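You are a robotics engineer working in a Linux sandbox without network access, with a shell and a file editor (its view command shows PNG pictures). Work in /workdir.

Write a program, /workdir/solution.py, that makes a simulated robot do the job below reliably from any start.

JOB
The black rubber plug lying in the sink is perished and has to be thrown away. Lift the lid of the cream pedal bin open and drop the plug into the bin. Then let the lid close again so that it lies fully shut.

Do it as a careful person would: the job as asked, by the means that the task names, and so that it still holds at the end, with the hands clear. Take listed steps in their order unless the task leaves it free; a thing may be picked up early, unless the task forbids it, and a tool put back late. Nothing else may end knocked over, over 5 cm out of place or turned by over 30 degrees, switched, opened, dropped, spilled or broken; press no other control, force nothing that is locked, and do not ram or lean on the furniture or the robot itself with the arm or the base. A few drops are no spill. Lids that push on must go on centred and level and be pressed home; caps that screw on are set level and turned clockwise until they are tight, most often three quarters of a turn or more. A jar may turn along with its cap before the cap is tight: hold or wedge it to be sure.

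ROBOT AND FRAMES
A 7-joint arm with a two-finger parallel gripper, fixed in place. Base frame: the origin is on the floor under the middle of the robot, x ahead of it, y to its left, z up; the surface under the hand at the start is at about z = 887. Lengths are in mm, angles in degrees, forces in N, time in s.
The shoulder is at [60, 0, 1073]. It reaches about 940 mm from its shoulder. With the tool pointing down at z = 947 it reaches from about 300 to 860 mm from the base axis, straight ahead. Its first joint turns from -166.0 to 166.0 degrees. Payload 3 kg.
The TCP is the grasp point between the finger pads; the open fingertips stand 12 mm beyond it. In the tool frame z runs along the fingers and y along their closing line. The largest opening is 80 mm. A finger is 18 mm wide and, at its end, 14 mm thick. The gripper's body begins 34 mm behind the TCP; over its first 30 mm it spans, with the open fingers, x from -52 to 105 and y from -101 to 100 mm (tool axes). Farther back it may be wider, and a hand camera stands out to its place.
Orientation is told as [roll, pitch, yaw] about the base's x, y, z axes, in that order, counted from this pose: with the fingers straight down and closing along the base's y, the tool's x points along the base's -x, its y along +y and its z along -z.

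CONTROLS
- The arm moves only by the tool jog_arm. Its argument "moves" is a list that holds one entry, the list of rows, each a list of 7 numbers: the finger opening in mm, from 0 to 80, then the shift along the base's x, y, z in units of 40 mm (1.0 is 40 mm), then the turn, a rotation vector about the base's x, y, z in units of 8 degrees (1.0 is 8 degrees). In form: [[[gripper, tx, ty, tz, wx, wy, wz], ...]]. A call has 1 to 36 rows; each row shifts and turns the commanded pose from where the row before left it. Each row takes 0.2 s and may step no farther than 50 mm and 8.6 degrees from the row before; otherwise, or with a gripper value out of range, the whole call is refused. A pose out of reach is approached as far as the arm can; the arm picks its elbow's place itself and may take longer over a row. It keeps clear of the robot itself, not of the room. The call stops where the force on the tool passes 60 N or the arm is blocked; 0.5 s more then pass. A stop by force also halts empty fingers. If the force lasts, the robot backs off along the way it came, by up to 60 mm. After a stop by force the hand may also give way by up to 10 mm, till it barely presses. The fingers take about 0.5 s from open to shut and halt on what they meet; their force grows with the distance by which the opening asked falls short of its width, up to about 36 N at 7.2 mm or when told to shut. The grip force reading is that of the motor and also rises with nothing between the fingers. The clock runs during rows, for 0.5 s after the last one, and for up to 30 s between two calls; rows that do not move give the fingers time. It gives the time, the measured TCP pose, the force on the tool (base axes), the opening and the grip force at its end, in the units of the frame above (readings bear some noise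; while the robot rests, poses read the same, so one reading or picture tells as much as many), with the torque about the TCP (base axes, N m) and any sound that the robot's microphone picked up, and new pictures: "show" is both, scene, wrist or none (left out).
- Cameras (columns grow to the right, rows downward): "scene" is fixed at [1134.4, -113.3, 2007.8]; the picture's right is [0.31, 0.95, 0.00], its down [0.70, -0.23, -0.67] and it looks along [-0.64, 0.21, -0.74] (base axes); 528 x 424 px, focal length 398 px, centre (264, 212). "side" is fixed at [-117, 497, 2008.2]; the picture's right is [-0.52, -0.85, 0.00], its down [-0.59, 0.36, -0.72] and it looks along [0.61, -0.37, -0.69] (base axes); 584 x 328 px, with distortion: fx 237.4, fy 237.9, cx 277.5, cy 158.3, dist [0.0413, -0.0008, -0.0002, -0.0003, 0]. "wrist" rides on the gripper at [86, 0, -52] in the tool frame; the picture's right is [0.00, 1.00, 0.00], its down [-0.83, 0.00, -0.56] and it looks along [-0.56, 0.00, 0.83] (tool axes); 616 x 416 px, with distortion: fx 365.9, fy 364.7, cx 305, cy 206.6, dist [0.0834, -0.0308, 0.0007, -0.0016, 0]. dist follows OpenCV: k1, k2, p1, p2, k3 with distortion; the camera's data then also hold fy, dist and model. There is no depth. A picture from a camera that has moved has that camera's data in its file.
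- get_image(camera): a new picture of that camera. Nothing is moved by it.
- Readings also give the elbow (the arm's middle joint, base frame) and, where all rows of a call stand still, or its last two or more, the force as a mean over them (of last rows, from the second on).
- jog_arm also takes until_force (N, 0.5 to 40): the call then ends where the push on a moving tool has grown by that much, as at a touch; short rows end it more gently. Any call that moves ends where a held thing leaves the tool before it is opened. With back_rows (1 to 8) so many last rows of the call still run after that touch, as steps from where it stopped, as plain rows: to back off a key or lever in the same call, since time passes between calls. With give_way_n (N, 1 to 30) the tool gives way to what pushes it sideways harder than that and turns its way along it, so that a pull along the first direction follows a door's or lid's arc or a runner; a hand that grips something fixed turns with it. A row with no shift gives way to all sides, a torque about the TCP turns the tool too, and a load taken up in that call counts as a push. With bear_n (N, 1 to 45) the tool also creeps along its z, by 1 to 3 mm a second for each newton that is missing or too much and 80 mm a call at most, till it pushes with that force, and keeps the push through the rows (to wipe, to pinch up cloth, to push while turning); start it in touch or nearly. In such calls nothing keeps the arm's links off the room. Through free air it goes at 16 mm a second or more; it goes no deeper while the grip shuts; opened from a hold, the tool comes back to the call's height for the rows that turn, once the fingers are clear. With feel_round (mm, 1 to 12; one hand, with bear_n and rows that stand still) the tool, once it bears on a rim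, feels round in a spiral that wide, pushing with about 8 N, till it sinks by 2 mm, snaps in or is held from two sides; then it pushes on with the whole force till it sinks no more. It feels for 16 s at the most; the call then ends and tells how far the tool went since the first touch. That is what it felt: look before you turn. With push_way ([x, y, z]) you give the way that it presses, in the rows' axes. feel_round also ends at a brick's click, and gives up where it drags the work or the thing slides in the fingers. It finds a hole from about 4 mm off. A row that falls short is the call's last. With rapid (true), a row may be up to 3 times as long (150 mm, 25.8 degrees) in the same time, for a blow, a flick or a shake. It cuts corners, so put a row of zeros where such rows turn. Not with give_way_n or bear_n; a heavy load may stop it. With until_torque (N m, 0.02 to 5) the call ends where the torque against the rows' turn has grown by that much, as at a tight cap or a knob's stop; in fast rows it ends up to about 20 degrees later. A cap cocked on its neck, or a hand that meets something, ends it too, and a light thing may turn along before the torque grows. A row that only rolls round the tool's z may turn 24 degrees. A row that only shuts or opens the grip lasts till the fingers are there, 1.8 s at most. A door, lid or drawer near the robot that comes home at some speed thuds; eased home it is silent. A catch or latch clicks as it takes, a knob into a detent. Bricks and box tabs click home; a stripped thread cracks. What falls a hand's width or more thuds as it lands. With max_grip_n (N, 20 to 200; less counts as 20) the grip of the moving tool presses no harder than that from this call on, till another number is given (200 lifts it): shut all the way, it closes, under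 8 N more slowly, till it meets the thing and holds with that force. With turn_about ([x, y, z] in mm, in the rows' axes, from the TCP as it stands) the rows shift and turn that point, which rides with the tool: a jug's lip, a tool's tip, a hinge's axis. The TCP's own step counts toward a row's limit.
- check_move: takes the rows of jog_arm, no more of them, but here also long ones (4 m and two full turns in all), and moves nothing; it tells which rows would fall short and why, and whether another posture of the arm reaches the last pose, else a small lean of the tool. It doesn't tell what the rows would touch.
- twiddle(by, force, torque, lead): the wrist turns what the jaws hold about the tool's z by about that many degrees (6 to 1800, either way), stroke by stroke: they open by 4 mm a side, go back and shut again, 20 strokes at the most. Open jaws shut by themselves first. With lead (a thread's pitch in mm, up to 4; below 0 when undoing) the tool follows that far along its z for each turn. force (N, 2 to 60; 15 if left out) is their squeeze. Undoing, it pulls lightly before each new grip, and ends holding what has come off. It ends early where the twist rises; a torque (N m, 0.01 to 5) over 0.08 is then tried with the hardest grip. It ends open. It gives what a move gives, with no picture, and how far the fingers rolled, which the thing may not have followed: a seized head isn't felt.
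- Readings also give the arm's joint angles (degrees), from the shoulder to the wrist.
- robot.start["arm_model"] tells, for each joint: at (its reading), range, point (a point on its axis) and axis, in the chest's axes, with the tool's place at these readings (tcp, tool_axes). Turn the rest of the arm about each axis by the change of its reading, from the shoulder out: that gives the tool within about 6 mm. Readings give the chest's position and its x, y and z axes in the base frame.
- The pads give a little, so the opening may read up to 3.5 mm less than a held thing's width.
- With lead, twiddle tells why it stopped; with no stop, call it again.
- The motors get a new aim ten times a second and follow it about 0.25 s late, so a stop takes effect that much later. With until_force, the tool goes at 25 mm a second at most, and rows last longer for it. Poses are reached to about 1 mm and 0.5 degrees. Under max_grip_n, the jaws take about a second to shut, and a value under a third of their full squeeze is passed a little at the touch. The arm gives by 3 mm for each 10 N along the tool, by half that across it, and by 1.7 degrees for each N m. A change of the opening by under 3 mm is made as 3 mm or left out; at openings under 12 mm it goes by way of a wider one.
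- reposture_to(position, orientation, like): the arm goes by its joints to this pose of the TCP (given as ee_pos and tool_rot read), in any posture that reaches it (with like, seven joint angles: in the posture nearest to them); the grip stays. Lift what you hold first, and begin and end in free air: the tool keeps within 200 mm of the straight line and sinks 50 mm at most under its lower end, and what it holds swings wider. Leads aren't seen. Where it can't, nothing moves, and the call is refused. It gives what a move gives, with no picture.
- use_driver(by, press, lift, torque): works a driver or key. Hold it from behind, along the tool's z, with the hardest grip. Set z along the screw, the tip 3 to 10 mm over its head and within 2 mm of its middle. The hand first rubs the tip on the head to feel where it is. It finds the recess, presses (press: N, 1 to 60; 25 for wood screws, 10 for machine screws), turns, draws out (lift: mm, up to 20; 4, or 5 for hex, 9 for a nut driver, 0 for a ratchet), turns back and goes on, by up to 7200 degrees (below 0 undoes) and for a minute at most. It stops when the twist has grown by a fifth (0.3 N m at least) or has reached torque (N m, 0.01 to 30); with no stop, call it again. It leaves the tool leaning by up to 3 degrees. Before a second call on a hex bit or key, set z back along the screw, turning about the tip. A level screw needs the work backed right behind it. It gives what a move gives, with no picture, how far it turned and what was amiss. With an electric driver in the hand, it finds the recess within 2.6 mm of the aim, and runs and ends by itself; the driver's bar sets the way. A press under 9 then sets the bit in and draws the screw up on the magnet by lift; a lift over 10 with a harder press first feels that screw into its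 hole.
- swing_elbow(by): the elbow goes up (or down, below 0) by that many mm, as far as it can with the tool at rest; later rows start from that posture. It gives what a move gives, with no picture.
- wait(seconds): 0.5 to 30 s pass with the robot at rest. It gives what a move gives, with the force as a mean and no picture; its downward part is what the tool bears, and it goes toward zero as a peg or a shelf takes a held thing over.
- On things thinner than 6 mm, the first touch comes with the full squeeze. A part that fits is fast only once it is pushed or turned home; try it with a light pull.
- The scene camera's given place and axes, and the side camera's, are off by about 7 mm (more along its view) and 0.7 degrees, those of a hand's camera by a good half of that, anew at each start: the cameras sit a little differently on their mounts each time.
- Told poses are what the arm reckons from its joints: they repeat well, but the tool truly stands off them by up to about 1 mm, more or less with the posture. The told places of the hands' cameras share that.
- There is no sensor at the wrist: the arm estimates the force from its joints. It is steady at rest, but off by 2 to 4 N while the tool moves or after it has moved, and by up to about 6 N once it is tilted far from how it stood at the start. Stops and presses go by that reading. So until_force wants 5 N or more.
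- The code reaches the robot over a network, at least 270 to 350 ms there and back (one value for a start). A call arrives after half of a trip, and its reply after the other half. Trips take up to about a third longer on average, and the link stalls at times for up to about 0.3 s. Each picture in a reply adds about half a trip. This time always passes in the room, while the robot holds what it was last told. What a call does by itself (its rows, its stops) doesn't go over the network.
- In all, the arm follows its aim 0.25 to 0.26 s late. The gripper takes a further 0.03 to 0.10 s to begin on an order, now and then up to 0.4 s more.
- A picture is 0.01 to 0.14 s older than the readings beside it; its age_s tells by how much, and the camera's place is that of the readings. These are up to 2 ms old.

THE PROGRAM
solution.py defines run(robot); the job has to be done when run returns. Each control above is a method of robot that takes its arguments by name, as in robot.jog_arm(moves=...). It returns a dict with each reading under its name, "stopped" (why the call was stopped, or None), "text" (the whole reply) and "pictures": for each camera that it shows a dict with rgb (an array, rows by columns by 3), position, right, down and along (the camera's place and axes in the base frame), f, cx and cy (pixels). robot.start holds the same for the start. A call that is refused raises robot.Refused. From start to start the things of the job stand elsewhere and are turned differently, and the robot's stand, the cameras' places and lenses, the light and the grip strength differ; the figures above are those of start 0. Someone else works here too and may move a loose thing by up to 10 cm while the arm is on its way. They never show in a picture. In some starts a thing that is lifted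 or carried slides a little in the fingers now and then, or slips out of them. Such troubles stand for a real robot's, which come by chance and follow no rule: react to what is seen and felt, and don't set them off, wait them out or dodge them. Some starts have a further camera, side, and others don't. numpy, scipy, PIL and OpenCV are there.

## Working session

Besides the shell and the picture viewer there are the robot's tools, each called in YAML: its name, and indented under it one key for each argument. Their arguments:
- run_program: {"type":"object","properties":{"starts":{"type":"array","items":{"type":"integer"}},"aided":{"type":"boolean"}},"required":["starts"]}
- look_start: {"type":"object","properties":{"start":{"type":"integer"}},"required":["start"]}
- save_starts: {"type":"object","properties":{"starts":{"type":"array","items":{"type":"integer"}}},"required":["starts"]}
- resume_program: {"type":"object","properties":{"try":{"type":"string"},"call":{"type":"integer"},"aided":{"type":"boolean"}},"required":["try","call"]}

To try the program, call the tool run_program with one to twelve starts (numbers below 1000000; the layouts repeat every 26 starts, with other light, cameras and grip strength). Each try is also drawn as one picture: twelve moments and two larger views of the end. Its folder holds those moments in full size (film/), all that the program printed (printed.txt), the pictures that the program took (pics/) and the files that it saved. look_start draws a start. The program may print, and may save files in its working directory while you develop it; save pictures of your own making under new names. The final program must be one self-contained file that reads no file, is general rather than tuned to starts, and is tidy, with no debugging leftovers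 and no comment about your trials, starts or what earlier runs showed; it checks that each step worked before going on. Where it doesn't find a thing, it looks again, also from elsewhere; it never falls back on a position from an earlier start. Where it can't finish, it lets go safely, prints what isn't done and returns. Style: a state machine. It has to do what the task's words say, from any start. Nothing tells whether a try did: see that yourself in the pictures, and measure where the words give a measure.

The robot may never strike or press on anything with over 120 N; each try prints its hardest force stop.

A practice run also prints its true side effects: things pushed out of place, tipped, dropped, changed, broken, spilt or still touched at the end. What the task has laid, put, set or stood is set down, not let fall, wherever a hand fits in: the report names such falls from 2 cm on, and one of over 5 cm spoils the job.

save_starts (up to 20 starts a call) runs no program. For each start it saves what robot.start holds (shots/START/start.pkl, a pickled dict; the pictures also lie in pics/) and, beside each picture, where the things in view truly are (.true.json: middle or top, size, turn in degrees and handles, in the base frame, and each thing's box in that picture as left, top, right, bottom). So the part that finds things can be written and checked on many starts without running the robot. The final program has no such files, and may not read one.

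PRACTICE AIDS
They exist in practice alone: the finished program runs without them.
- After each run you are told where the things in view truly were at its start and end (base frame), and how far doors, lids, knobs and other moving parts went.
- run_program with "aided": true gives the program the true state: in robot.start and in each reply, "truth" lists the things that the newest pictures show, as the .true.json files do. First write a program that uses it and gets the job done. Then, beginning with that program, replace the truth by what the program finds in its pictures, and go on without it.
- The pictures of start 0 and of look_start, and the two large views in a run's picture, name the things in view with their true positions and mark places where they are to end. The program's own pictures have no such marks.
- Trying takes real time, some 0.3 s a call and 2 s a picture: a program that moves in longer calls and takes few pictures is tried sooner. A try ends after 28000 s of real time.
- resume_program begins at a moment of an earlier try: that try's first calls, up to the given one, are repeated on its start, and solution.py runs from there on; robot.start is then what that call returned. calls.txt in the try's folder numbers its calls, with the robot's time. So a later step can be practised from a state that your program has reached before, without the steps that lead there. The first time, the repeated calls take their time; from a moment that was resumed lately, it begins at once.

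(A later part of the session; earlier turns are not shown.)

```bash
cd /workdir/dev && cat parts/p3.py
```

```text
# ---------------------------------------------------------------------------- arm model

def link_frames(joints):
    """Poses of the seven links and of the tool, for joint readings of shape (..., 7)."""
    angles = np.radians(joints * JOINT_SIGN + JOINT_ZERO)
    cos, sin = np.cos(angles)[..., None], np.sin(angles)[..., None]
    frames = np.empty(angles.shape[:-1] + (8, 4, 4))
    frame = np.broadcast_to(pose(SHOULDER), frames[..., 0, :, :].shape)
    for k, link in enumerate(LINKS):
        frame = (frame.reshape(-1, 4) @ link).reshape(frame.shape)
        if k < 7:
            x, y, c, s = frame[..., 0], frame[..., 1], cos[..., k, :], sin[..., k, :]
            frame[..., 0], frame[..., 1] = x * c + y * s, y * c - x * s
        frames[..., k, :, :] = frame
    return frames


def tool_pose(joints):
    return link_frames(joints)[..., 7, :, :]


def pose_gap(start, end):
    """The shift and the rotation vector (degrees) that lead from one pose to another."""
    rotation = end[..., :3, :3] @ np.swapaxes(start[..., :3, :3], -1, -2)
    sine = (rotation - np.swapaxes(rotation, -1, -2))[..., [2, 0, 1], [1, 2, 0]] / 2
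    angle = np.arctan2(length(sine), (np.trace(rotation, axis1=-2, axis2=-1) - 1) / 2)
    return end[..., :3, 3] - start[..., :3, 3], unit(sine) * np.degrees(angle)[..., None]


def solve(joints, goal, rounds):
    """Bring the tool to the goal with the least joint motion, as the arm itself does.

    Gives the joints and whether they reach the goal.
    """
    for _ in range(rounds):
        frames = link_frames(joints)
        shift, spin = pose_gap(frames[..., 7, :, :], goal)
        axes = frames[..., :7, :3, 2] * JOINT_SIGN[:, None]
        levers = (frames[..., 7:, :3, 3] - frames[..., :7, :3, 3]) / 1000
        effect = np.concatenate([np.cross(axes, levers), axes], -1)
        wanted = np.concatenate([shift / 1000, np.radians(spin)], -1)[..., None]
        step = effect @ np.linalg.solve(np.swapaxes(effect, -1, -2) @ effect + 5e-5 * np.eye(6), wanted)
        step = np.degrees(step[..., 0])
        step /= np.maximum(abs(step).max(-1, keepdims=True) / 25, 1)
        joints = np.clip(joints + step, *JOINT_RANGE)
    shift, spin = pose_gap(tool_pose(joints), goal)
    return joints, (length(shift) < 1.5) & (length(spin) < 1)


def finger_balls(opening):
    return np.array([(0, side * (opening / 2 + out), z, radius)
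                     for side in (-1, 1) for out, z, radius in ((7, 2, 14), (13, -20, 18))])


def self_clearance(centres):
    """How far the arm's balls stay from each other, from the robot's column and from its mast."""
    gaps = [rod_distance(centres, *rod) - BALL_RADII for rod in MAST]
    outer = BALL_LINKS >= 4
    gaps.append(rod_distance(centres[..., outer, :], *COLUMN) - BALL_RADII[outer])
    first, second = SELF_PAIRS
    gaps.append(length(centres[..., first, :] - centres[..., second, :]) - BALL_RADII[first] - BALL_RADII[second])
    return np.concatenate(gaps, -1).min(-1)


class Room:
    """Where the sink unit and the bin stand, and how far the lid is open."""

    def __init__(self, sink, bin_frame, lid):
        self.sink, self.bin, self.lid = sink, bin_frame, lid

    def furniture_distance(self, points):
        points = into(self.sink, points)
        height = points[..., 2]
        inside = -bowl_distance(points) + np.minimum(height, 0) * 0.03  # the bowls taper
        hollow = BOWL_FILLET - beyond(BOWL_FILLET - np.stack([inside, height + BOWL_DEPTH], -1))
        hollow = np.where((height > 0) & (inside > 0), np.hypot(height, inside), hollow)
        block = box_distance(points, np.append(WORKTOP_LOW, -1000), np.append(WORKTOP_HIGH, 5))
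        return np.min([np.maximum(block, hollow)] + [box_distance(points, *box) for box in FIXED_BOXES]
                      + [rod_distance(points, *rod) for rod in TAP_RODS], 0)

    def bin_distance(self, points, lid):
        points = into(self.bin, points)
        on_lid = into(lid_swing(lid), points)
        return np.min([drum_distance(points, BIN_RADIUS, 0, BIN_HEIGHT + 2), box_distance(points, *PEDAL),
                       box_distance(points, *HINGE_BLOCK), box_distance(on_lid, *TAB)]
                      + [drum_distance(on_lid, radius, LID_FOOT, top + 4) for radius, top in LID_PROFILE[1:-1]], 0)

    def distance(self, points, lid):
        return np.minimum(self.furniture_distance(points), self.bin_distance(points, lid))

    def clearance(self, joints, tool_balls, lid):
        """The least gap round the arm and the further balls that ride on its tool."""
        frames = link_frames(joints)
        centres = np.concatenate([carried(frames[..., k, :, :], balls[:, :3])
                                  for k, balls in [*BALLS.items(), (7, tool_balls)]], -2)
        gaps = self.distance(centres, lid) - np.append(BALL_RADII, tool_balls[:, 3])
        return np.minimum(gaps.min(-1), self_clearance(centres[..., :len(BALL_RADII), :]))

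    def resting_spots(self, middle):
        """A fine grid of the spots round this one (sink frame), on its level, where a thing can lie."""
        spots = middle + grid(np.arange(-210, 211, 3), np.arange(-210, 211, 3), [0]).reshape(-1, 3)
        spots = out_of(self.sink, spots[bowl_distance(spots) < -30 if middle[2] < 0 else bowl_distance(spots) > 0])
        return spots[(self.over_worktop(spots) > 0) & (length(into(self.bin, spots)) > BIN_RADIUS + 20)]

    def over_worktop(self, points):
        """How far inside the worktop's edge points are, seen from above."""
        return -box_distance(into(self.sink, points)[..., :2], WORKTOP_LOW, WORKTOP_HIGH)


# ---------------------------------------------------------------------------- planning

def shortfall(value, wanted):
    return np.maximum(1 - value / wanted, 0) ** 2


class Stroke:
    """Tool poses to be passed in turn, the joints at the first, and the numbers that shaped them."""

    def __init__(self, poses, joints, choice):
        self.poses, self.joints, self.choice = poses, joints, choice


class Planner:
    """Picks strokes and routes by trying many at random on the arm's model."""

    NO_BALLS = np.zeros((0, 4))
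    WANTED_GAP = 28.0
    LEAST_GAP = 4.0
    FINE = 40.0

    def __init__(self, room, random):
        self.room, self.random = room, random

    def rate(self, poses, seeds, cost, tool_balls, lids):
        """The first joints and the full cost of each stroke, with a fine for each pose it doesn't get to."""
        first, gap, slack = seeds.copy(), np.full(len(cost), np.inf), np.full(len(cost), np.inf)
        cost, alive = cost + self.FINE * len(lids), np.argsort(cost)[:len(cost) * 3 // 4]
        joints = seeds[alive]
        for k, lid in enumerate(lids):
            before = joints
            joints, reached = solve(joints, poses[alive, k], 3 if k else 20)
            if k:
                reached &= abs(joints - before).max(1) < 30
                cost[alive] += length(joints - before) / 400
            else:
                first[alive] = joints
            alive, joints = alive[reached], joints[reached]
            slack[alive] = np.minimum(slack[alive], abs(joints[:, None] - JOINT_RANGE).min((1, 2)))
            gap[alive] = np.minimum(gap[alive], self.room.clearance(joints, tool_balls, lid))
            clear = (gap[alive] > self.LEAST_GAP) & (slack[alive] > 4)
            alive, joints = alive[clear], joints[clear]
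            cost[alive] -= self.FINE
        return first, (cost + 5 * shortfall(gap, self.WANTED_GAP) + 4 * shortfall(slack, 24) + (first[:, 2] / 130) ** 2)

    def stroke(self, joints, shape, ranges, tool_balls=NO_BALLS, lids=None, tries=1500):
        """The best stroke of a family: shape(choices) gives poses and costs for choices in the ranges."""
        low, high = np.array(ranges, float).T
        choices = self.random.uniform(low, high, (tries, len(low)))
        poses, cost = shape(choices)
        lids = np.full(poses.shape[1], self.room.lid) if lids is None else lids
        seeds = self.random.uniform(*SEED_RANGE, (tries, 7))
        seeds[:, 0] += bearing(poses[:, 0, :3, 3] - SHOULDER)
        seeds[::4] = joints
        for spread, kept in ((0.15, 60), (0.12, 40), (0.09, 25), (0.06, 15), (0.04, 8), (0.02, 4), (0, 1)):
            first, total = self.rate(poses, seeds, cost, tool_balls, lids)
            best = np.argsort(total + length(first - joints) / 300)[:kept]
            parents = np.resize(best, tries // 5)
            jitter = spread * (np.arange(len(parents)) >= kept)[:, None]
            choices = choices[parents] + jitter * (high - low) * self.random.normal(size=(len(parents), len(low)))
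            choices = np.clip(choices, low, high)
            seeds = first[parents] + jitter * 150 * self.random.normal(size=(len(parents), 7))
            poses, cost = shape(choices)
        if total[best[0]] > self.FINE:
            raise Snag('no posture of the arm reaches there')
        return Stroke(poses[0], seeds[0], choices[0])

    def route(self, start, goal, tool_balls, loaded):
        """Postures that lead to the goal in straight joint moves. A load stays over the worktop."""
        def gaps(joints):
            gap = self.room.clearance(joints, tool_balls, self.room.lid)
            if loaded:
                tool = tool_pose(joints)
                gap = np.min([gap, self.room.over_worktop(tool[:, :3, 3]) - 40, -100 * tool[:, 2, 2]], 0)
            return gap

        ends = np.array([start, goal])
        end_gaps = gaps(ends)

        def is_clear(a, b):
            way = np.linspace(a, b, int(length(b - a) / 1.5) + 2)
            needed = np.minimum((end_gaps - 2 + 0.4 * length(way[:, None] - ends)).min(1), self.WANTED_GAP)
            return (gaps(way) >= needed).all()

        if is_clear(start, goal):
            return [goal]
        for count, spread in ((150, 15), (400, 28), (800, 45)):
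            nodes = start + self.random.uniform(-0.2, 1.2, (count, 1)).clip(0, 1) * (goal - start)
            nodes += self.random.normal(size=(count, 7)) * self.random.uniform(0.3, 1, (count, 1)) * spread
            nodes = np.clip(nodes, JOINT_RANGE[0] + 12, JOINT_RANGE[1] - 12)
            nodes = np.vstack([ends, nodes[gaps(nodes) > self.WANTED_GAP + 10]])
            costs = length(nodes[:, None] - nodes) + 15
            for _ in range(count):
                totals, previous = dijkstra(costs, indices=1, return_predecessors=True)
                if np.isinf(totals[0]):
                    break
                chain = [0]
                while chain[-1] != 1:
                    chain.append(previous[chain[-1]])
                blocked = next(((a, b) for a, b in zip(chain, chain[1:]) if not is_clear(nodes[a], nodes[b])), None)
                if blocked is None:
                    return list(nodes[chain[1:]])
                costs[blocked] = costs[blocked[::-1]] = np.inf
        raise Snag('no clear way leads there')

    def view(self, joints, target, wanted, leeway, tool_balls):
        """A pose that aims the camera at the target from about the wanted bearing, elevation and distance."""
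        def shape(choices):
            side, elevation, distance = (wanted + choices[:, :3] * leeway).T
            axes = turn(Z, side) @ turn(Y, -90 - elevation) @ turn(Z, choices[:, 3])
            eye = target - axes[..., 2] * distance[:, None]
            tool = pose(eye, axes @ turn(X, -6)) @ np.linalg.inv(CAMERA)
            return tool[:, None], (choices[:, :3] ** 2).sum(1)
        return self.stroke(joints, shape, [(-2, 2)] * 3 + [(-180, 180)], tool_balls, tries=600)

    def lid_stroke(self, joints, start, end):
        """Fingers round the tab, along the lid's arc and off again. The choice begins with their opening."""
        angles = lid_angles(start, end)
        ranges = [(26, 76), (-1, 1), (0, 45 * (end < start)),
                  (-70, 70), (-12, 14), (-10, 10), (-20, 20),
                  (-100, 100), (-40, 75), (-55, 55), (-22, 22)]
        return self.stroke(joints, lambda choices: lid_poses(self.room.bin, angles, choices), ranges,
                           lids=np.r_[start, angles, end, end], tries=3000)

    def pick_stroke(self, joints, plug):
        """From above the worktop down to the plug."""
        ranges = [(-180, 180), (-45, 45), (-12, 12), (-130, 130), (-130, 130)]
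        return self.stroke(joints, lambda choices: pick_poses(plug, self.room.sink[2, 3], choices), ranges,
                           np.array([(0, 0, -25, 15)]), tries=2000)

    def drop_stroke(self, joints):
        """From above the open bin down into its mouth."""
        def shape(choices):
            yaw, side, lean, x, y, height = choices.T
            axes = turn(Z, side) @ turn(Y, lean) @ turn(Z, yaw) @ DOWN
            place = np.stack([x, y, BIN_HEIGHT + height], -1) - axes[..., 2] * 18
            back = unit(Z - axes[..., 2])
            poses = np.stack([self.room.bin @ pose(place + back * rise, axes) for rise in (130, 65, 0)], 1)
            load = carried(poses[:, 0], LOAD_BALLS[:, :3])
            free = (self.room.distance(load, self.room.lid) - LOAD_BALLS[:, 3]).min(1) > 20
            return poses, (lean / 40) ** 2 + (x * x + y * y) / 1500 + height / 40 + self.FINE * ~free
        return self.stroke(joints, shape, [(-180, 180), (-180, 180), (0, 60), (-20, 35), (-30, 30), (0, 45)])


def pick_poses(plug, worktop, choices):
    """Ways down to the plug, and their costs: to its knob, or across its disc if it lies overturned."""
    yaw, pitch, roll, x, y = choices.T
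    grasp = out_of(plug, Z * KNOB_GRIP)
    if plug[2, 2] < 0:
        grasp, roll = plug[:3, 3], roll / 3
        yaw = bearing(plug[:3, 0]) + np.where(yaw > 0, 180, 0)
    axes = turn(Z, yaw) @ turn(Y, pitch) @ turn(X, roll) @ DOWN
    hover = grasp + unit(Z - 2 * axes[..., 2]) * 45
    top = np.stack([hover[:, 0] + x, hover[:, 1] + y, np.full(len(x), max(worktop + 90, grasp[2] + 170))], -1)
    places = [*np.linspace(top, hover, 8), np.broadcast_to(grasp, hover.shape)]
    cost = ((pitch - 10) / 30) ** 2 + (roll / 10) ** 2 + (x * x + y * y) / 150 ** 2
    return np.stack([pose(place, axes) for place in places], 1), cost


def lid_angles(start, end):
    return np.linspace(start, end, int(abs(end - start) / 5) + 3)


def lid_poses(bin_frame, angles, choices):
    """Tool poses that lead the lid through the angles with its tab between the fingers, and their costs.

    A choice is the opening, the side that the camera is on, how much deeper the fingers go in at
    the top, and then the tool's bearing, lag and lean and its place along the tab, once with the
    lid shut and once with it upright. The lower finger bears the lid; the upper one pulls it over.
    """
    opening, flip = choices[:, :1, None], np.where(choices[:, 1:2] > 0, 90, -90)
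    share = angles[:, None] / 90
    side, lag, lean, along = np.moveaxis(choices[:, None, 3:7] * (1 - share) + choices[:, None, 7:] * share, -1, 0)
    axes = turn(Y, lag) @ turn(X, lean) @ turn(Z, side) @ turn(Y, -90) @ turn(Z, flip)
    across = axes[..., 1] * np.sign(axes[..., 2:, 1])
    face = carried(pose(Y * along[..., None], axes), grid([-9, 0, 9], [0], np.arange(0, -43, -3)).reshape(-1, 3))
    finger = np.concatenate([face, face - across[..., None, :] * 14 * (share[..., None] < 0.15)], -2)
    outside = (np.sqrt(np.maximum((BIN_RADIUS + 6) ** 2 - finger[..., 1] ** 2, 0)) - finger[..., 0]).max(-1)
    shift = X * (outside - choices[:, 2:3] * np.clip((angles - 10) / 70, 0, 1))[..., None]
    lower = face + shift[..., None, :]
    upper = lower + (across * opening)[..., None, :]

    def over_tab(points):
        return np.minimum(TAB[1, 0] - points[..., 0], TAB[1, 1] - abs(points[..., 1]))

    top = np.maximum(np.interp(length(upper[..., :2]) - 3, *LID_PROFILE.T, right=0), (over_tab(upper) > -2) * TAB[1, 2])
    bottom = np.where(length(lower[..., :2]) < BIN_RADIUS, LID_FOOT, np.where(over_tab(lower) > -1, TAB[0, 2], 999))
    bearing_height = (bottom - lower[..., 2]).min(-1)
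    play = bearing_height - (top - upper[..., 2]).max(-1)

    place = Y * along[..., None] + shift + across * opening / 2 - axes[..., 2] * PAD_TIP + Z * bearing_height[..., None]
    swing = bin_frame @ lid_swing(angles)
    arc = swing @ pose(place, axes)
    loose = swing @ pose(place - Z * np.minimum(play / 2, 11)[..., None], axes)
    clear = loose @ pose(-Z * 45)
    poses = np.concatenate([clear[:, :1], loose[:, :1], arc[:, 1:], loose[:, -1:], clear[:, -1:]], 1)

    tilt = np.degrees(np.arccos(np.minimum(across[..., 2], 1)))
    room, hold = (play * across[..., 2]).min(1), over_tab(lower).max(-1).min(1)
    cost = ((tilt.max(1) / 45) ** 2 + (abs(side).max(1) / 90) ** 2 + (choices[:, 4:7] ** 2).sum(1) / 400
            + choices[:, 0] / 60 + choices[:, 2] / 60)
    if angles[-1] < angles[0]:
        pulled = angles > angles[0] - 40
        hold = np.minimum(hold, over_tab(upper).max(-1)[:, pulled].min(1))
        cost += np.minimum(play[:, pulled].max(1) / 50, 2) ** 2
    cost += 6 * shortfall(room, 22) + 20 * shortfall(hold, 13)
    return poses, cost + Planner.FINE * ((room < 9) | (hold < 8))
```

```bash
cd /workdir/dev && cat parts/p4.py; cat pics.py carry.py plan_test.py; ls ../runs; cat ../runs/012_start6/notes.txt
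```

```text
# ---------------------------------------------------------------------------- the arm

class Arm:
    """The robot's controls and its newest readings. A move that is stopped raises Snag."""

    ROWS = 36

    def __init__(self, robot):
        self.robot, self.opening = robot, FULL_OPENING
        self.read(robot.start)

    def read(self, reply):
        self.pose = pose(reply['ee_pos'], Rotation.from_euler('xyz', reply['tool_rot'], degrees=True).as_matrix() @ DOWN)
        self.joints, self.width = np.array(reply['joint angles'], float), reply['grip_width']

    def call(self, control, **arguments):
        reply = control(**arguments)
        self.read(reply)
        if reply['stopped']:
            raise Snag(f"the arm stopped: {reply['stopped']}")

    @property
    def loaded(self):
        return self.opening == 0 and self.width > 3

    def picture(self):
        return Picture(self.robot.get_image(camera='wrist')['pictures']['wrist'], self.width, self.loaded)

    def grip(self, opening):
        self.opening = float(opening)
        self.call(self.robot.jog_arm, moves=[[[self.opening, 0, 0, 0, 0, 0, 0]] * 3], show='none')

    def follow(self, poses, step=40.0, **options):
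        """Move the tool straight from pose to pose, by the given step a row at most."""
        way = [self.pose]
        for goal in poses:
            start = way[-1]
            shift, spin = pose_gap(start, goal)
            shares = np.linspace(0, 1, int(max(length(shift) / step, length(spin) / 7)) + 2)[1:]
            way += list(pose(start[:3, 3] + shares[:, None] * shift, turn(spin, shares) @ start[:3, :3]))
        for first in range(1, len(way), self.ROWS):
            part = np.array([self.pose, *way[first:first + self.ROWS]])
            shift, spin = pose_gap(part[:-1], part[1:])
            rows = np.column_stack([np.full(len(shift), self.opening), shift / 40, spin / 8])
            self.call(self.robot.jog_arm, moves=[rows.tolist()], show='none', **options)
            shift, spin = pose_gap(self.pose, part[-1])
            if length(shift) > 6 or length(spin) > 3:
                raise Snag('the arm fell short')

    def repose(self, joints):
        """A short straight move of the joints."""
        goal = tool_pose(joints)
        try:
            self.call(self.robot.reposture_to, position=goal[:3, 3].tolist(), like=joints.tolist(),
                      orientation=Rotation.from_matrix(goal[:3, :3] @ DOWN).as_euler('xyz', degrees=True).tolist())
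        except self.robot.Refused:
            self.follow(tool_pose(np.linspace(self.joints, joints, 7)[1:]))


# ---------------------------------------------------------------------------- the job

class State(enum.Enum):
    SURVEY = enum.auto()
    CHECK_BIN = enum.auto()
    OPEN_LID = enum.auto()
    FIND_PLUG = enum.auto()
    PICK_PLUG = enum.auto()
    DROP_PLUG = enum.auto()
    SHUT_LID = enum.auto()
    WITHDRAW = enum.auto()
    END = enum.auto()


def overview_pose(bearings):
    """High up and near the robot, above anything on the worktop, with the camera looking outward."""
    return pose(SHOULDER, turn(Z, bearings)) @ pose([270, 0, 427], turn(Y, 3) @ DOWN)


class Job:
    """The state machine. Each state is a method that gives the next state, or raises Snag."""

    def __init__(self, robot):
        self.arm, self.random = Arm(robot), np.random.default_rng(0)
        self.visits = collections.Counter()
        self.sight = self.room = self.planner = self.home = self.plug = None
        self.binned = self.shut = False

    def run(self):
        states = {  # what a state does, where a snag leads, and how often it may be visited
            State.SURVEY: (self.survey, State.SURVEY, 3),
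            State.CHECK_BIN: (self.check_bin, State.CHECK_BIN, 20),
            State.OPEN_LID: (self.open_lid, State.CHECK_BIN, 5),
            State.FIND_PLUG: (self.find_plug, State.CHECK_BIN, 10),
            State.PICK_PLUG: (self.pick_plug, State.FIND_PLUG, 10),
            State.DROP_PLUG: (self.drop_plug, State.CHECK_BIN, 8),
            State.SHUT_LID: (self.shut_lid, State.CHECK_BIN, 5),
            State.WITHDRAW: (self.withdraw, State.WITHDRAW, 3),
        }
        state = State.SURVEY
        while state is not State.END:
            action, after_snag, limit = states[state]
            self.visits[state] += 1
            if self.visits[state] > limit:
                state = State.END if state in (State.SURVEY, State.WITHDRAW) else State.WITHDRAW
                continue
            try:
                state = action()
            except (Snag, self.arm.robot.Refused) as snag:
                print(f'{state.name}: {snag}')
                state = after_snag
        self.report()

    def report(self):
        if not self.binned:
            print('Not done: the plug is not in the bin.')
        if not self.shut:
            print('Not done: the lid is not seen to lie shut.')
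        if self.binned and self.shut:
            print('Done: the plug is in the bin and the lid is shut.')

    # ------------------------------------------------------------------------ states

    def survey(self):
        """Look over the sink unit from above, wider each time."""
        arm, visit, pictures = self.arm, self.visits[State.SURVEY], [self.arm.picture()]
        here = bearing(arm.pose[:3, 3] - SHOULDER)
        if visit == 1:
            arm.follow([pose(Z * 40) @ arm.pose, overview_pose(here)])
        for stop in np.linspace(1, -1, 3 + visit) * np.copysign(45 + 12 * visit, here):
            arm.follow(overview_pose(np.linspace(here, stop, int(abs(stop - here) / 6.5) + 2)[1:]))
            pictures.append(arm.picture())
            here = stop
        self.sight, self.home = Sight(pictures), arm.joints
        frame, lid = self.sight.find_bin(pictures, None, 0)
        self.room = Room(self.sight.sink, frame, lid)
        self.planner = Planner(self.room, self.random)
        return State.CHECK_BIN

    def check_bin(self):
        """Measure the bin and its lid from two sides, and choose what comes next."""
        room = self.room
        middle = bearing(room.bin[:3, 0] * 0.6 + unit((SHOULDER - room.bin[:3, 3]) * [1, 1, 0]))
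        nearer = np.copysign(35, heading(middle + 90) @ (self.arm.pose[:3, 3] - room.bin[:3, 3]))
        target = out_of(room.bin, Z * (BIN_HEIGHT - 40 + 1.4 * room.lid))
        pictures = [self.look(target, [middle + side + self.random.uniform(-10, 10), 38, 420], [18, 14, 60])
                    for side in (nearer, -nearer)]
        room.bin, room.lid = self.sight.find_bin(pictures, room.bin, room.lid)
        room.sink, self.shut = self.sight.sink, room.lid < LID_SHUT
        if self.binned:
            return State.WITHDRAW if self.shut else State.SHUT_LID
        if room.lid < LID_OPEN - 12:
            return State.OPEN_LID
        return State.DROP_PLUG if self.arm.loaded else State.FIND_PLUG

    def open_lid(self):
        self.empty_hand()
        self.lead_lid(LID_OPEN)
        return State.CHECK_BIN

    def find_plug(self):
        """Look in the bowl, and then wherever the plug may have fallen."""
        if self.arm.loaded:
            return State.DROP_PLUG
        for target in PLUG_PLACES:
            spots = self.room.resting_spots(np.array(target, float))
            picture = self.look(out_of(self.room.sink, target), [self.random.uniform(0, 360), 84, 480], [90, 8, 60])
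            plug = self.sight.find_plug(picture, spots)
            if plug is not None:
                self.plug = plug
                return State.PICK_PLUG
        raise Snag('no plug is seen')

    def pick_plug(self):
        """Go down to the plug in stages, looking at it after each, and lift it."""
        arm, planned = self.arm, self.plug
        stroke = self.planner.pick_stroke(arm.joints, planned)
        arm.grip(50 if planned[2, 2] > 0 else FULL_OPENING)
        self.travel(stroke.joints)
        poses = stroke.poses
        try:
            for stage, options in ((slice(1, 5), {}), (slice(5, 8), {}), (slice(7, 9), {'until_force': 10})):
                arm.follow(poses[stage], 25, **options)
                plug, share = self.sight.follow_up(arm.picture(), self.plug, plug_outline)
                if share < 0.12:
                    raise Snag("the plug isn't where it was seen")
                if share > 0.5:
                    self.plug, poses = plug, pose(plug[:3, 3] - planned[:3, 3]) @ stroke.poses
            arm.grip(0)
        finally:
            self.back_along(poses)
        if not arm.loaded:
            raise Snag('the fingers came up empty')
        return State.DROP_PLUG

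    def drop_plug(self):
        arm = self.arm
        stroke = self.planner.drop_stroke(arm.joints)
        self.travel(stroke.joints)
        self.confirm(DRUM_PARTS)
        try:
            arm.follow(stroke.poses[1:], 20)
            if not arm.loaded:
                raise Snag('the plug has slipped out of the fingers')
            arm.grip(FULL_OPENING)
            arm.picture()
            self.binned = True
        finally:
            self.back_along(stroke.poses)
        return State.CHECK_BIN

    def shut_lid(self):
        self.lead_lid(0)
        return State.CHECK_BIN

    def withdraw(self):
        self.empty_hand()
        self.travel(self.home)
        return State.END

    # ------------------------------------------------------------------------ their parts

    def tool_balls(self):
        return LOAD_BALLS if self.arm.loaded else finger_balls(self.arm.opening)

    def travel(self, goal):
        arm, loaded = self.arm, self.arm.loaded
        for posture in self.planner.route(arm.joints, goal, self.tool_balls(), loaded):
            for joints in np.linspace(arm.joints, posture, int(abs(posture - arm.joints).max() / 35) + 2)[1:]:
                arm.repose(joints)
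                if loaded and not arm.loaded:
                    raise Snag('the plug has slipped out of the fingers')

    def back_along(self, poses):
        """From wherever the tool has got to in a stroke, back to its start."""
        nearest = length(poses[:, :3, 3] - self.arm.pose[:3, 3]).argmin()
        self.arm.follow(poses[max(nearest - 1, 0)::-1], 20)

    def look(self, target, wanted, leeway):
        self.travel(self.planner.view(self.arm.joints, target, wanted, leeway, self.tool_balls()).joints)
        return self.arm.picture()

    def confirm(self, parts):
        """Make sure from close by that these parts of the bin are still where they were seen."""
        room = self.room
        if self.sight.follow_up(self.arm.picture(), room.bin, lambda eye: bin_outline(parts, eye, room.lid))[1] < 0.35:
            raise Snag("the bin or its lid isn't where it was seen")

    def lead_lid(self, end):
        """Take the tab between the open fingers and lead the lid to this angle, slowly at the last."""
        arm = self.arm
        stroke = self.planner.lid_stroke(arm.joints, self.room.lid, end)
        arm.grip(stroke.choice[0])
        self.travel(stroke.joints)
        self.confirm([DOME_PART, TAB_PART])
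        self.shut = False
        try:
            arm.follow(stroke.poses[:2], 10, until_force=12)
            arm.follow(stroke.poses[2:-3], 15)
            arm.follow(stroke.poses[-3:-2], 2)
        except Snag:
            self.back_along(stroke.poses[:-2])
            raise
        self.room.lid = end
        arm.follow(stroke.poses[-2:-1], 2)
        arm.follow(stroke.poses[-1:], 10)

    def empty_hand(self):
        """If the plug is held, set it down where it was picked up."""
        arm = self.arm
        if arm.loaded:
            stroke = self.planner.pick_stroke(arm.joints, self.plug)
            self.travel(stroke.joints)
            try:
                arm.follow(stroke.poses[1:], 15)
                arm.grip(FULL_OPENING)
            finally:
                self.back_along(stroke.poses)


def run(robot):
    Job(robot).run()
import sys
from util import *
def load(r): return pickle.load(open(glob.glob(f'/workdir/runs/{r}/log.pkl')[0],'rb'))
if __name__=='__main__':
    ims=[]
    for a in sys.argv[1:]:
        r,*rg=a.split(':');lo,hi=(int(rg[0]),int(rg[1])) if rg else (0,9999)
        for i,(n,k,l,w) in enumerate(load(r)['log']):
            if lo<=i<=hi and isinstance(l,dict) and 'wrist' in l.get('pictures',{}):
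                im=l['pictures']['wrist']['rgb'][:,:,::-1].copy();cv2.putText(im,f'{r[9:]} {i} {w}',(5,25),0,.9,(0,255,255),2);ims.append(im)
    n=2 if len(ims)<=4 else 3 if len(ims)<=9 else 4 if len(ims)<=20 else 5
    cv2.imwrite('a.jpg',montage(ims,n,min(616,1440//n)))
from pics import *
exec(''.join(open(f'parts/p{i}.py').read() for i in (1,2,3,4)))
np.set_printoptions(precision=0,suppress=True,linewidth=220)
def tp(l): return pose(l['ee_pos'],Rotation.from_euler('xyz',l['tool_rot'],degrees=True).as_matrix()@DOWN)
if __name__=='__main__':
  for a in sys.argv[1:]:
    r,*rg=a.split(':');print(r);L=load(r)['log']
    i0=int(rg[1]) if len(rg)>1 else next(i for i,(n,k,l,w) in enumerate(L) if n=='jog_arm' and k['moves'][0][0][0]==0)
    for i,(n,k,l,w) in enumerate(L):
        if i0<=i<i0+int(rg[0]) and isinstance(l,dict):
            T=[t for t in l.get('truth') or [] if 'plug' in t['name']]
            if 'ee_pos' in l: P=tp(l);print(i,n[:3],w,l['time'],P[:3,3],'tilt %.0f'%np.degrees(np.arccos(-P[2,2])),l['grip_width'],l['grip_force'],T and into(P,T[0]['centre']))
import time,sys
from util import *
exec(''.join(open(f'parts/p{i}.py').read() for i in (1,2,3)))
np.set_printoptions(precision=0,suppress=True,linewidth=220)
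LAY=pickle.load(open('lay.pkl','rb'))
def track(room,st,lids=None,balls=Planner.NO_BALLS):
    q=st.joints;Q=[];g=[]
    for k,T in enumerate(st.poses):
        q,ok=solve(q,T,4);Q.append(q);g.append(room.clearance(q,balls,room.lid if lids is None else lids[k]))
    Q=np.array(Q);return Q,'gap %.0f slack %.0f'%(min(g),abs(Q[:,None]-JOINT_RANGE).min())
def test(name,k,b,p):
    room=Room(upright(*k),upright(*b),0);P=Planner(room,np.random.default_rng(0));q=np.array([0,-30,0,75,0,130,0.]);t=time.time();o=[name]
    def rt(q,st,load=False):
        r=P.route(q,st.joints,LOAD_BALLS if load else finger_balls(80),load);o.append('r%d'%len(r))
    try:
        st=P.lid_stroke(q,0,LID_OPEN);rt(q,st);an=np.linspace(0,LID_OPEN,len(st.poses)-3)
        Q,i=track(room,st,np.r_[0,an,an[-1],an[-1]]);o+=['LID',st.choice,i];q=Q[-1];room.lid=LID_OPEN
        st=P.pick_stroke(q,pose(p+Z*PLUG_HEIGHT));rt(q,st);Q,i=track(room,st);o+=['PICK',st.choice[1:3],i];q=Q[0]
        st=P.drop_stroke(q);rt(q,st,True);Q,i=track(room,st);o+=['DROP',st.choice[2:],i]
        q=Q[0];st=P.lid_stroke(q,LID_OPEN+2,0);rt(q,st);an=np.linspace(LID_OPEN+2,0,len(st.poses)-3)
        Q,i=track(room,st,np.r_[an[0],an,0,0]);o+=['\n  SHUT',st.choice,i,'%.1f'%lid_poses(room.bin,an,st.choice[None])[1][0]]
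    except Snag as e: o.append('FAIL '+str(e))
    print(*o,'%.0fs'%(time.time()-t),flush=True)
if __name__=='__main__':
    for s in range(int(sys.argv[1]),26,2): test(s,*LAY[s])
004_start19
005_start19
006_start19
007_start19
008_start0
008_start1
008_start11
008_start12
008_start13
008_start16
008_start2
008_start20
008_start23
008_start25
008_start5
008_start9
009_start0
009_start19
010_start0
010_start13
010_start19
010_start2
011_start1
011_start12
011_start14
011_start16
011_start2
011_start20
011_start21
011_start3
011_start5
011_start9
012_start10
012_start11
012_start15
012_start17
012_start4
012_start6
012_start7
012_start8
0 t0 == survey
10 t13   bin [1.5 0.  1.1] lid -0.1 -0.0 share 0.70
10 t13   bin [-83.2   0.2 191.1] lid 45.5 -0.0 share 0.25
10 t13 == check_bin
16 t28   bin [1.5 0.8 1. ] lid -0.0 -0.0 share 0.85
16 t28   bin [-83.4   2.  192.9] lid 45.8 -0.0 share 0.17
16 t28 == open_lid
16 t28   stroke [ 38.   1.   0. -24.   3.   2.  -1.  30.  15.  -6.  22.] [ 39.  16.   9.  98. -77. 130.  27.]
17 t35   grip 38 37.7
20 t38   confirm [-2.2  0.4 -0.6] share 0.82
26 t57 == check_bin
30 t63 POSTURE [ 43.2  -3.6   1.2  68.7 -55.4 124.6 -39. ] [33.0, -3.7, 10.6, 68.8, -54.5, 124.1, -39.3]
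31 t63 REFUSED reposture_to it found no way there; nothing moved
33 t65   bin [-237.6   -5.9 -273.1] lid 1.0 85.2 share 0.37
33 t65   bin [ 0.7  0.4 -2.2] lid 85.1 85.2 share 0.81
33 t65 == find_plug
36 t70   score 1.00
36 t70   plug [-0.8  0.5  0.4] up 1.00 share 0.94
36 t70 == pick_plug
37 t73   grip 50 49.6
43 t82   plug [-0.4 -0.4  1.1] up 1.00 share 0.92
45 t85   plug [82.6 50.6  1.1] up 1.00 share 0.00
46 t89 SNAG the plug isn't where it was seen
46 t89 == find_plug
48 t91   score 0.83
48 t91   plug [-1.8 -0.3  1.1] up 1.00 share 0.76
48 t91 == pick_plug
49 t95   grip 50 49.6
52 t99   plug [ 0.  -0.4  1.2] up 1.00 share 0.69
54 t101   plug [ 0.5 -0.2  1.6] up 1.00 share 0.64
56 t104   plug [0.8 0.2 1.7] up 1.00 share 0.44
57 t106   grip 0 18.6
58 t111 == drop_plug
60 t115 POSTURE [ 8.   3.   5.8 76.4 16.3 95.7 59.7] [-1.7, 2.9, 16.1, 76.7, 15.7, 95.4, 60.0]
61 t117 POSTURE [  3.1   4.1  -1.5  67.    4.  104.3  67. ] [-6.9, 4.2, 9.3, 67.0, 3.3, 104.3, 67.5]
62 t117   confirm [-0.7 -2.4 -2.4] share 1.00
64 t122 EXTRA jog_arm {'heard': 'thud'} None
64 t122   grip 80 80.0
66 t125 == check_bin
72 t134 POSTURE [ 40.6  -1.1   0.5  76.  -55.7 119.8 -65.8] [32.1, -1.3, 8.8, 76.2, -55.6, 119.5, -65.8]
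73 t134 REFUSED reposture_to it found no way there; nothing moved
75 t137   bin [-208.     5.9 -268.2] lid 7.2 85.2 share 0.24
75 t137   bin [ 1.   0.6 -2.3] lid 85.0 85.2 share 0.83
75 t137 == shut_lid
75 t137   stroke [28.  1.  2. 16.  1. -4. -5. 40. -1. -5. 22.] [112. -45. -54.  56. -56.  98.  -8.]
76 t143   grip 28 28.4
80 t148   confirm [ 0.6 -0.9 -0.2] share 0.72
85 t166 == check_bin
89 t172 POSTURE [ 78.3 -30.6 -17.4 100.1 -60.9 119.5 -21.6] [72.1, -29.6, -14.2, 100.3, -58.6, 117.2, -22.9]
90 t173 POSTURE [ 81.5 -61.7 -20.  109.6 -55.6 112.8 -11. ] [50.2, -53.4, -16.3, 112.5, -37.9, 95.0, -25.0]
91 t173   bin [0.9 0.3 0.6] lid -0.0 -0.0 share 0.80
91 t173   bin [-115.9    0.8  216.6] lid 54.2 -0.0 share 0.15
91 t173 == withdraw
93 t178 end; mount [ 4.1 -1.5 -2.6 -0.  -0.3 -0.1] cpu 23
```

run_program:
  starts: [44,48,49,50,51,26,27,28,29,31,35,38]
  aided: true

```text
start 44: the program ran to its end; ended at 169 s after 82 calls; force stops 0; side effects: none; picture: runs/013_start44/film.png
truly, at the start (base frame, mm): pedal bin lid middle [632.0, -19.0, 1246.0], turned to -0.0 degrees (shut 0.0, open 94.0); sink plug middle [652.0, 408.0, 658.0], turned 29.0 degrees; pedal bin middle [631.0, -20.0, 1056.0], turned 158.0 degrees; extractor switch middle [848.0, -100.0, 1459.0], turned to -10.0 degrees (shut -10.0, open 10.0); pedal middle [686.0, 120.0, 922.0], turned to -0.0 degrees (shut 0.0, open 6.0)
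truly, at the end (base frame, mm): pedal bin lid middle [632.0, -19.0, 1246.0], turned to -0.0 degrees (shut 0.0, open 94.0); pedal bin middle [631.0, -20.0, 1056.0], turned 158.0 degrees
truly, parts that move: pedal bin lid turns from 0 (shut) to 94 (open) degrees: -0 at the start, -0 to 85.2 on the way, -0 at the end; extractor switch turns from -10 (shut) to 10 (open) degrees: -10 at the start, -10 to -10 on the way, -10 at the end; pedal turns from 0 (shut) to 6 (open) degrees: -0 at the start, -0 to -0 on the way, -0 at the end; water heat dial turns from 0 (shut) to 210 (open) degrees: 70 at the start, 70 to 70 on the way, 70 at the end; mixer spout turns from -45 (shut) to 45 (open) degrees: 19 at the start, 19 to 19 on the way, 19 at the end
Done: the plug is in the bin and the lid is shut.

start 48: the program ran to its end; ended at 164 s after 79 calls; force stops 0; side effects: none; picture: runs/013_start48/film.png
truly, at the start (base frame, mm): pedal bin lid middle [572.0, 65.0, 1243.0], turned to -0.0 degrees (shut 0.0, open 94.0); sink plug middle [568.0, 373.0, 655.0], turned -19.0 degrees; pedal bin middle [573.0, 64.0, 1052.0], turned -135.0 degrees; pedal middle [467.0, 170.0, 918.0], turned to -0.0 degrees (shut 0.0, open 6.0)
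truly, at the end (base frame, mm): pedal bin lid middle [572.0, 65.0, 1243.0], turned to -0.0 degrees (shut 0.0, open 94.0); pedal bin middle [573.0, 64.0, 1052.0], turned -135.0 degrees
truly, parts that move: pedal bin lid turns from 0 (shut) to 94 (open) degrees: -0 at the start, -0 to 85.4 on the way, -0 at the end; pedal turns from 0 (shut) to 6 (open) degrees: -0 at the start, -0 to -0 on the way, -0 at the end; extractor switch turns from -10 (shut) to 10 (open) degrees: -10 at the start, -10 to -10 on the way, -10 at the end
Done: the plug is in the bin and the lid is shut.

start 49: the program ran to its end; ended at 170 s after 86 calls; force stops 0; side effects: none; picture: runs/013_start49/film.png
truly, at the start (base frame, mm): pedal bin lid middle [398.0, -315.0, 1253.0], turned to -0.0 degrees (shut 0.0, open 94.0); sink plug middle [429.0, 141.0, 664.0], turned 146.0 degrees; pedal bin middle [399.0, -316.0, 1062.0], turned -104.0 degrees; mixer lever middle [783.0, 275.0, 1086.0], turned to -0.0 degrees (shut 0.0, open 28.0); mixer head middle [792.0, 262.0, 1060.0], turned to -60.0 degrees (shut -60.0, open 60.0); mixer spout middle [693.0, 217.0, 957.0], turned to 19.0 degrees (shut -45.0, open 45.0); water heat dial middle [627.0, 212.0, 1685.0], turned to 70.0 degrees (shut 0.0, open 210.0)
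truly, at the end (base frame, mm): pedal bin lid middle [398.0, -315.0, 1253.0], turned to -0.0 degrees (shut 0.0, open 94.0); sink plug middle [415.0, -295.0, 928.0], turned -136.0 degrees; pedal bin middle [399.0, -316.0, 1062.0], turned -104.0 degrees
truly, parts that move: pedal bin lid turns from 0 (shut) to 94 (open) degrees: -0 at the start, -0 to 85.4 on the way, -0 at the end; mixer lever turns from 0 (shut) to 28 (open) degrees: -0 at the start, -0 to -0 on the way, -0 at the end; mixer head turns from -60 (shut) to 60 (open) degrees: -60 at the start, -60 to -60 on the way, -60 at the end; mixer spout turns from -45 (shut) to 45 (open) degrees: 19 at the start, 19 to 19 on the way, 19 at the end; water heat dial turns from 0 (shut) to 210 (open) degrees: 70 at the start, 70 to 70 on the way, 70 at the end; pedal turns from 0 (shut) to 6 (open) degrees: -0 at the start, -0 to -0 on the way, -0 at the end; extractor switch turns from -10 (shut) to 10 (open) degrees: -10 at the start, -10 to -10 on the way, -10 at the end
Done: the plug is in the bin and the lid is shut.

start 50: the program ran to its end; ended at 186 s after 91 calls; force stops 0; side effects: none; picture: runs/013_start50/film.png
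truly, at the start (base frame, mm): pedal bin lid middle [611.0, 132.0, 1252.0], turned to -0.0 degrees (shut 0.0, open 94.0); sink plug middle [456.0, 439.0, 663.0], turned -118.0 degrees; pedal bin middle [610.0, 133.0, 1061.0], turned 29.0 degrees; extractor switch middle [856.0, -22.0, 1465.0], turned to -10.0 degrees (shut -10.0, open 10.0); pedal middle [683.0, 2.0, 928.0], turned to -0.0 degrees (shut 0.0, open 6.0)
truly, at the end (base frame, mm): pedal bin lid middle [611.0, 132.0, 1252.0], turned to -0.0 degrees (shut 0.0, open 94.0); sink plug middle [592.0, 147.0, 927.0], turned 179.0 degrees; pedal bin middle [610.0, 133.0, 1061.0], turned 29.0 degrees
truly, parts that move: pedal bin lid turns from 0 (shut) to 94 (open) degrees: -0 at the start, -0 to 85.2 on the way, -0 at the end; extractor switch turns from -10 (shut) to 10 (open) degrees: -10 at the start, -10 to -10 on the way, -10 at the end; pedal turns from 0 (shut) to 6 (open) degrees: -0 at the start, -0 to -0 on the way, -0 at the end; water heat dial turns from 0 (shut) to 210 (open) degrees: 70 at the start, 70 to 70 on the way, 70 at the end; water heater switch turns from -10 (shut) to 10 (open) degrees: 10 at the start, 10 to 10 on the way, 10 at the end; mixer spout turns from -45 (shut) to 45 (open) degrees: 19 at the start, 19 to 19 on the way, 19 at the end; mixer head turns from -60 (shut) to 60 (open) degrees: -60 at the start, -60 to -60 on the way, -60 at the end; mixer lever turns from 0 (shut) to 28 (open) degrees: -0 at the start, -0 to -0 on the way, -0 at the end
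Done: the plug is in the bin and the lid is shut.

start 51: the program ran to its end; ended at 68 s after 34 calls; force stops 0; side effects: none; picture: runs/013_start51/film.png
truly, at the start (base frame, mm): pedal bin lid middle [870.0, -187.0, 1022.0], turned to -0.0 degrees (shut 0.0, open 94.0); sink plug middle [441.0, 539.0, 665.0], turned 130.0 degrees; pedal bin middle [690.0, -126.0, 1019.0], turned 70.0 degrees
truly, at the end (base frame, mm): pedal bin lid middle [870.0, -187.0, 1022.0], turned to -0.0 degrees (shut 0.0, open 94.0); sink plug middle [441.0, 539.0, 665.0], turned 130.0 degrees; pedal bin middle [690.0, -126.0, 1019.0], turned 70.0 degrees
truly, parts that move: pedal bin lid turns from 0 (shut) to 94 (open) degrees: -0 at the start, -0 to -0 on the way, -0 at the end
SURVEY: no bin is seen standing by the sink
SURVEY: no bin is seen standing by the sink
SURVEY: no bin is seen standing by the sink
Not done: the plug is not in the bin.
Not done: the lid is not seen to lie shut.

start 26: the program ran to its end; ended at 166 s after 81 calls; force stops 0; side effects: none; picture: runs/013_start26/film.png
truly, at the start (base frame, mm): pedal bin lid middle [669.0, 101.0, 1250.0], turned to -0.0 degrees (shut 0.0, open 94.0); sink plug middle [467.0, 497.0, 661.0], turned 59.0 degrees; pedal bin middle [668.0, 100.0, 1059.0], turned 178.0 degrees
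truly, at the end (base frame, mm): pedal bin lid middle [669.0, 101.0, 1250.0], turned to -0.0 degrees (shut 0.0, open 94.0); sink plug middle [664.0, 103.0, 925.0], turned 12.0 degrees; pedal bin middle [668.0, 100.0, 1059.0], turned 178.0 degrees
truly, parts that move: pedal bin lid turns from 0 (shut) to 94 (open) degrees: -0 at the start, -0 to 85.5 on the way, -0 at the end; pedal turns from 0 (shut) to 6 (open) degrees: -0 at the start, -0 to -0 on the way, -0 at the end; extractor switch turns from -10 (shut) to 10 (open) degrees: -10 at the start, -10 to -10 on the way, -10 at the end; water heat dial turns from 0 (shut) to 210 (open) degrees: 70 at the start, 70 to 70 on the way, 70 at the end; mixer spout turns from -45 (shut) to 45 (open) degrees: 19 at the start, 19 to 19 on the way, 19 at the end; mixer lever turns from 0 (shut) to 28 (open) degrees: -0 at the start, -0 to -0 on the way, -0 at the end; mixer head turns from -60 (shut) to 60 (open) degrees: -60 at the start, -60 to -60 on the way, -60 at the end
Done: the plug is in the bin and the lid is shut.

start 27: the program ran to its end; ended at 159 s after 78 calls; force stops 0; side effects: none; picture: runs/013_start27/film.png
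truly, at the start (base frame, mm): pedal bin lid middle [603.0, 369.0, 1258.0], turned to -0.0 degrees (shut 0.0, open 94.0); sink plug middle [134.0, 732.0, 670.0], turned 157.0 degrees; pedal bin middle [604.0, 369.0, 1068.0], turned -97.0 degrees
truly, at the end (base frame, mm): pedal bin lid middle [603.0, 369.0, 1258.0], turned to -0.0 degrees (shut 0.0, open 94.0); sink plug middle [610.0, 360.0, 934.0], turned 99.0 degrees; pedal bin middle [604.0, 369.0, 1068.0], turned -97.0 degrees
truly, parts that move: pedal bin lid turns from 0 (shut) to 94 (open) degrees: -0 at the start, -0 to 85.6 on the way, -0 at the end; pedal turns from 0 (shut) to 6 (open) degrees: -0 at the start, -0 to -0 on the way, -0 at the end; extractor switch turns from -10 (shut) to 10 (open) degrees: -10 at the start, -10 to -10 on the way, -10 at the end; mixer spout turns from -45 (shut) to 45 (open) degrees: 19 at the start, 19 to 19 on the way, 19 at the end; mixer lever turns from 0 (shut) to 28 (open) degrees: -0 at the start, -0 to -0 on the way, -0 at the end; mixer head turns from -60 (shut) to 60 (open) degrees: -60 at the start, -60 to -60 on the way, -60 at the end
Done: the plug is in the bin and the lid is shut.

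start 28: the program ran to its end; ended at 182 s after 86 calls; force stops 0; side effects: none; picture: runs/013_start28/film.png
truly, at the start (base frame, mm): pedal bin lid middle [439.0, 350.0, 1251.0], turned to -0.0 degrees (shut 0.0, open 94.0); sink plug middle [81.0, 602.0, 662.0], turned -41.0 degrees; pedal bin middle [440.0, 350.0, 1060.0], turned -49.0 degrees
truly, at the end (base frame, mm): pedal bin lid middle [439.0, 350.0, 1251.0], turned to -0.0 degrees (shut 0.0, open 94.0); sink plug middle [464.0, 346.0, 926.0], turned -75.0 degrees; pedal bin middle [440.0, 350.0, 1060.0], turned -49.0 degrees
truly, parts that move: pedal bin lid turns from 0 (shut) to 94 (open) degrees: -0 at the start, -0 to 85.4 on the way, -0 at the end; pedal turns from 0 (shut) to 6 (open) degrees: -0 at the start, -0 to -0 on the way, -0 at the end; extractor switch turns from -10 (shut) to 10 (open) degrees: -10 at the start, -10 to -10 on the way, -10 at the end; mixer spout turns from -45 (shut) to 45 (open) degrees: 19 at the start, 19 to 19 on the way, 19 at the end; mixer head turns from -60 (shut) to 60 (open) degrees: -60 at the start, -60 to -60 on the way, -60 at the end; mixer lever turns from 0 (shut) to 28 (open) degrees: -0 at the start, -0 to -0 on the way, -0 at the end
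Done: the plug is in the bin and the lid is shut.

start 29: the program ran to its end; ended at 176 s after 88 calls; force stops 0; side effects: none; picture: runs/013_start29/film.png
truly, at the start (base frame, mm): pedal bin lid middle [666.0, 64.0, 1252.0], turned to -0.0 degrees (shut 0.0, open 94.0); sink plug middle [654.0, 558.0, 664.0], turned 141.0 degrees; pedal bin middle [667.0, 64.0, 1062.0], turned -109.0 degrees; extractor switch middle [867.0, -140.0, 1465.0], turned to -10.0 degrees (shut -10.0, open 10.0); pedal middle [525.0, 112.0, 928.0], turned to -0.0 degrees (shut 0.0, open 6.0)
truly, at the end (base frame, mm): pedal bin lid middle [666.0, 64.0, 1252.0], turned to -0.0 degrees (shut 0.0, open 94.0); sink plug middle [643.0, 75.0, 928.0], turned 50.0 degrees; pedal bin middle [667.0, 64.0, 1062.0], turned -109.0 degrees
truly, parts that move: pedal bin lid turns from 0 (shut) to 94 (open) degrees: -0 at the start, -0 to 85.4 on the way, -0 at the end; extractor switch turns from -10 (shut) to 10 (open) degrees: -10 at the start, -10 to -10 on the way, -10 at the end; pedal turns from 0 (shut) to 6 (open) degrees: -0 at the start, -0 to -0 on the way, -0 at the end; mixer spout turns from -45 (shut) to 45 (open) degrees: 19 at the start, 19 to 19 on the way, 19 at the end; mixer head turns from -60 (shut) to 60 (open) degrees: -60 at the start, -60 to -60 on the way, -60 at the end; mixer lever turns from 0 (shut) to 28 (open) degrees: -0 at the start, -0 to -0 on the way, -0 at the end
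Done: the plug is in the bin and the lid is shut.

start 31: the program ran to its end; ended at 180 s after 84 calls; force stops 0; side effects: none; picture: runs/013_start31/film.png
truly, at the start (base frame, mm): pedal bin lid middle [683.0, -126.0, 1246.0], turned to -0.0 degrees (shut 0.0, open 94.0); sink plug middle [547.0, 233.0, 657.0], turned -1.0 degrees; pedal bin middle [684.0, -126.0, 1055.0], turned -125.0 degrees; pedal middle [561.0, -40.0, 922.0], turned to -0.0 degrees (shut 0.0, open 6.0); extractor switch middle [853.0, -260.0, 1458.0], turned to -10.0 degrees (shut -10.0, open 10.0)
truly, at the end (base frame, mm): pedal bin lid middle [683.0, -126.0, 1246.0], turned to -0.0 degrees (shut 0.0, open 94.0); pedal bin middle [684.0, -126.0, 1055.0], turned -125.0 degrees
truly, parts that move: pedal bin lid turns from 0 (shut) to 94 (open) degrees: -0 at the start, -0 to 85.2 on the way, -0 at the end; pedal turns from 0 (shut) to 6 (open) degrees: -0 at the start, -0 to -0 on the way, -0 at the end; extractor switch turns from -10 (shut) to 10 (open) degrees: -10 at the start, -10 to -10 on the way, -10 at the end
Done: the plug is in the bin and the lid is shut.

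start 35: the program ran to its end; ended at 165 s after 83 calls; force stops 0; side effects: none; picture: runs/013_start35/film.png
truly, at the start (base frame, mm): pedal bin lid middle [609.0, -368.0, 1245.0], turned to -0.0 degrees (shut 0.0, open 94.0); sink plug middle [725.0, -37.0, 657.0], turned -13.0 degrees; pedal bin middle [608.0, -368.0, 1055.0], turned 106.0 degrees
truly, at the end (base frame, mm): pedal bin lid middle [609.0, -368.0, 1245.0], turned to -0.0 degrees (shut 0.0, open 94.0); sink plug middle [600.0, -366.0, 921.0], turned -37.0 degrees; pedal bin middle [608.0, -368.0, 1055.0], turned 106.0 degrees
truly, parts that move: pedal bin lid turns from 0 (shut) to 94 (open) degrees: -0 at the start, -0 to 85.7 on the way, -0 at the end; pedal turns from 0 (shut) to 6 (open) degrees: -0 at the start, -0 to -0 on the way, -0 at the end; extractor switch turns from -10 (shut) to 10 (open) degrees: -10 at the start, -10 to -10 on the way, -10 at the end; water heat dial turns from 0 (shut) to 210 (open) degrees: 70 at the start, 70 to 70 on the way, 70 at the end; mixer spout turns from -45 (shut) to 45 (open) degrees: 19 at the start, 19 to 19 on the way, 19 at the end; mixer lever turns from 0 (shut) to 28 (open) degrees: -0 at the start, -0 to -0 on the way, -0 at the end; mixer head turns from -60 (shut) to 60 (open) degrees: -60 at the start, -60 to -60 on the way, -60 at the end
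Done: the plug is in the bin and the lid is shut.

start 38: the program ran to its end; ended at 171 s after 86 calls; force stops 0; side effects: none; picture: runs/013_start38/film.png
truly, at the start (base frame, mm): pedal bin lid middle [191.0, -621.0, 1240.0], turned to -0.0 degrees (shut 0.0, open 94.0); sink plug middle [435.0, -284.0, 652.0], turned -172.0 degrees; pedal bin middle [192.0, -621.0, 1050.0], turned -132.0 degrees; water heater switch middle [802.0, -216.0, 1652.0], turned to 10.0 degrees (shut -10.0, open 10.0)
truly, at the end (base frame, mm): pedal bin lid middle [192.0, -621.0, 1240.0], turned to -0.0 degrees (shut 0.0, open 94.0); sink plug middle [188.0, -630.0, 916.0], turned 180.0 degrees; pedal bin middle [192.0, -621.0, 1050.0], turned -132.0 degrees
truly, parts that move: pedal bin lid turns from 0 (shut) to 94 (open) degrees: -0 at the start, -0 to 85.5 on the way, -0 at the end; water heater switch turns from -10 (shut) to 10 (open) degrees: 10 at the start, 10 to 10 on the way, 10 at the end; pedal turns from 0 (shut) to 6 (open) degrees: -0 at the start, -0 to -0 on the way, -0 at the end; extractor switch turns from -10 (shut) to 10 (open) degrees: -10 at the start, -10 to -10 on the way, -10 at the end; water heat dial turns from 0 (shut) to 210 (open) degrees: 70 at the start, 70 to 70 on the way, 70 at the end; mixer spout turns from -45 (shut) to 45 (open) degrees: 19 at the start, 19 to 19 on the way, 19 at the end; mixer head turns from -60 (shut) to 60 (open) degrees: -60 at the start, -60 to -60 on the way, -60 at the end; mixer lever turns from 0 (shut) to 28 (open) degrees: -0 at the start, -0 to -0 on the way, -0 at the end
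Done: the plug is in the bin and the lid is shut.
```

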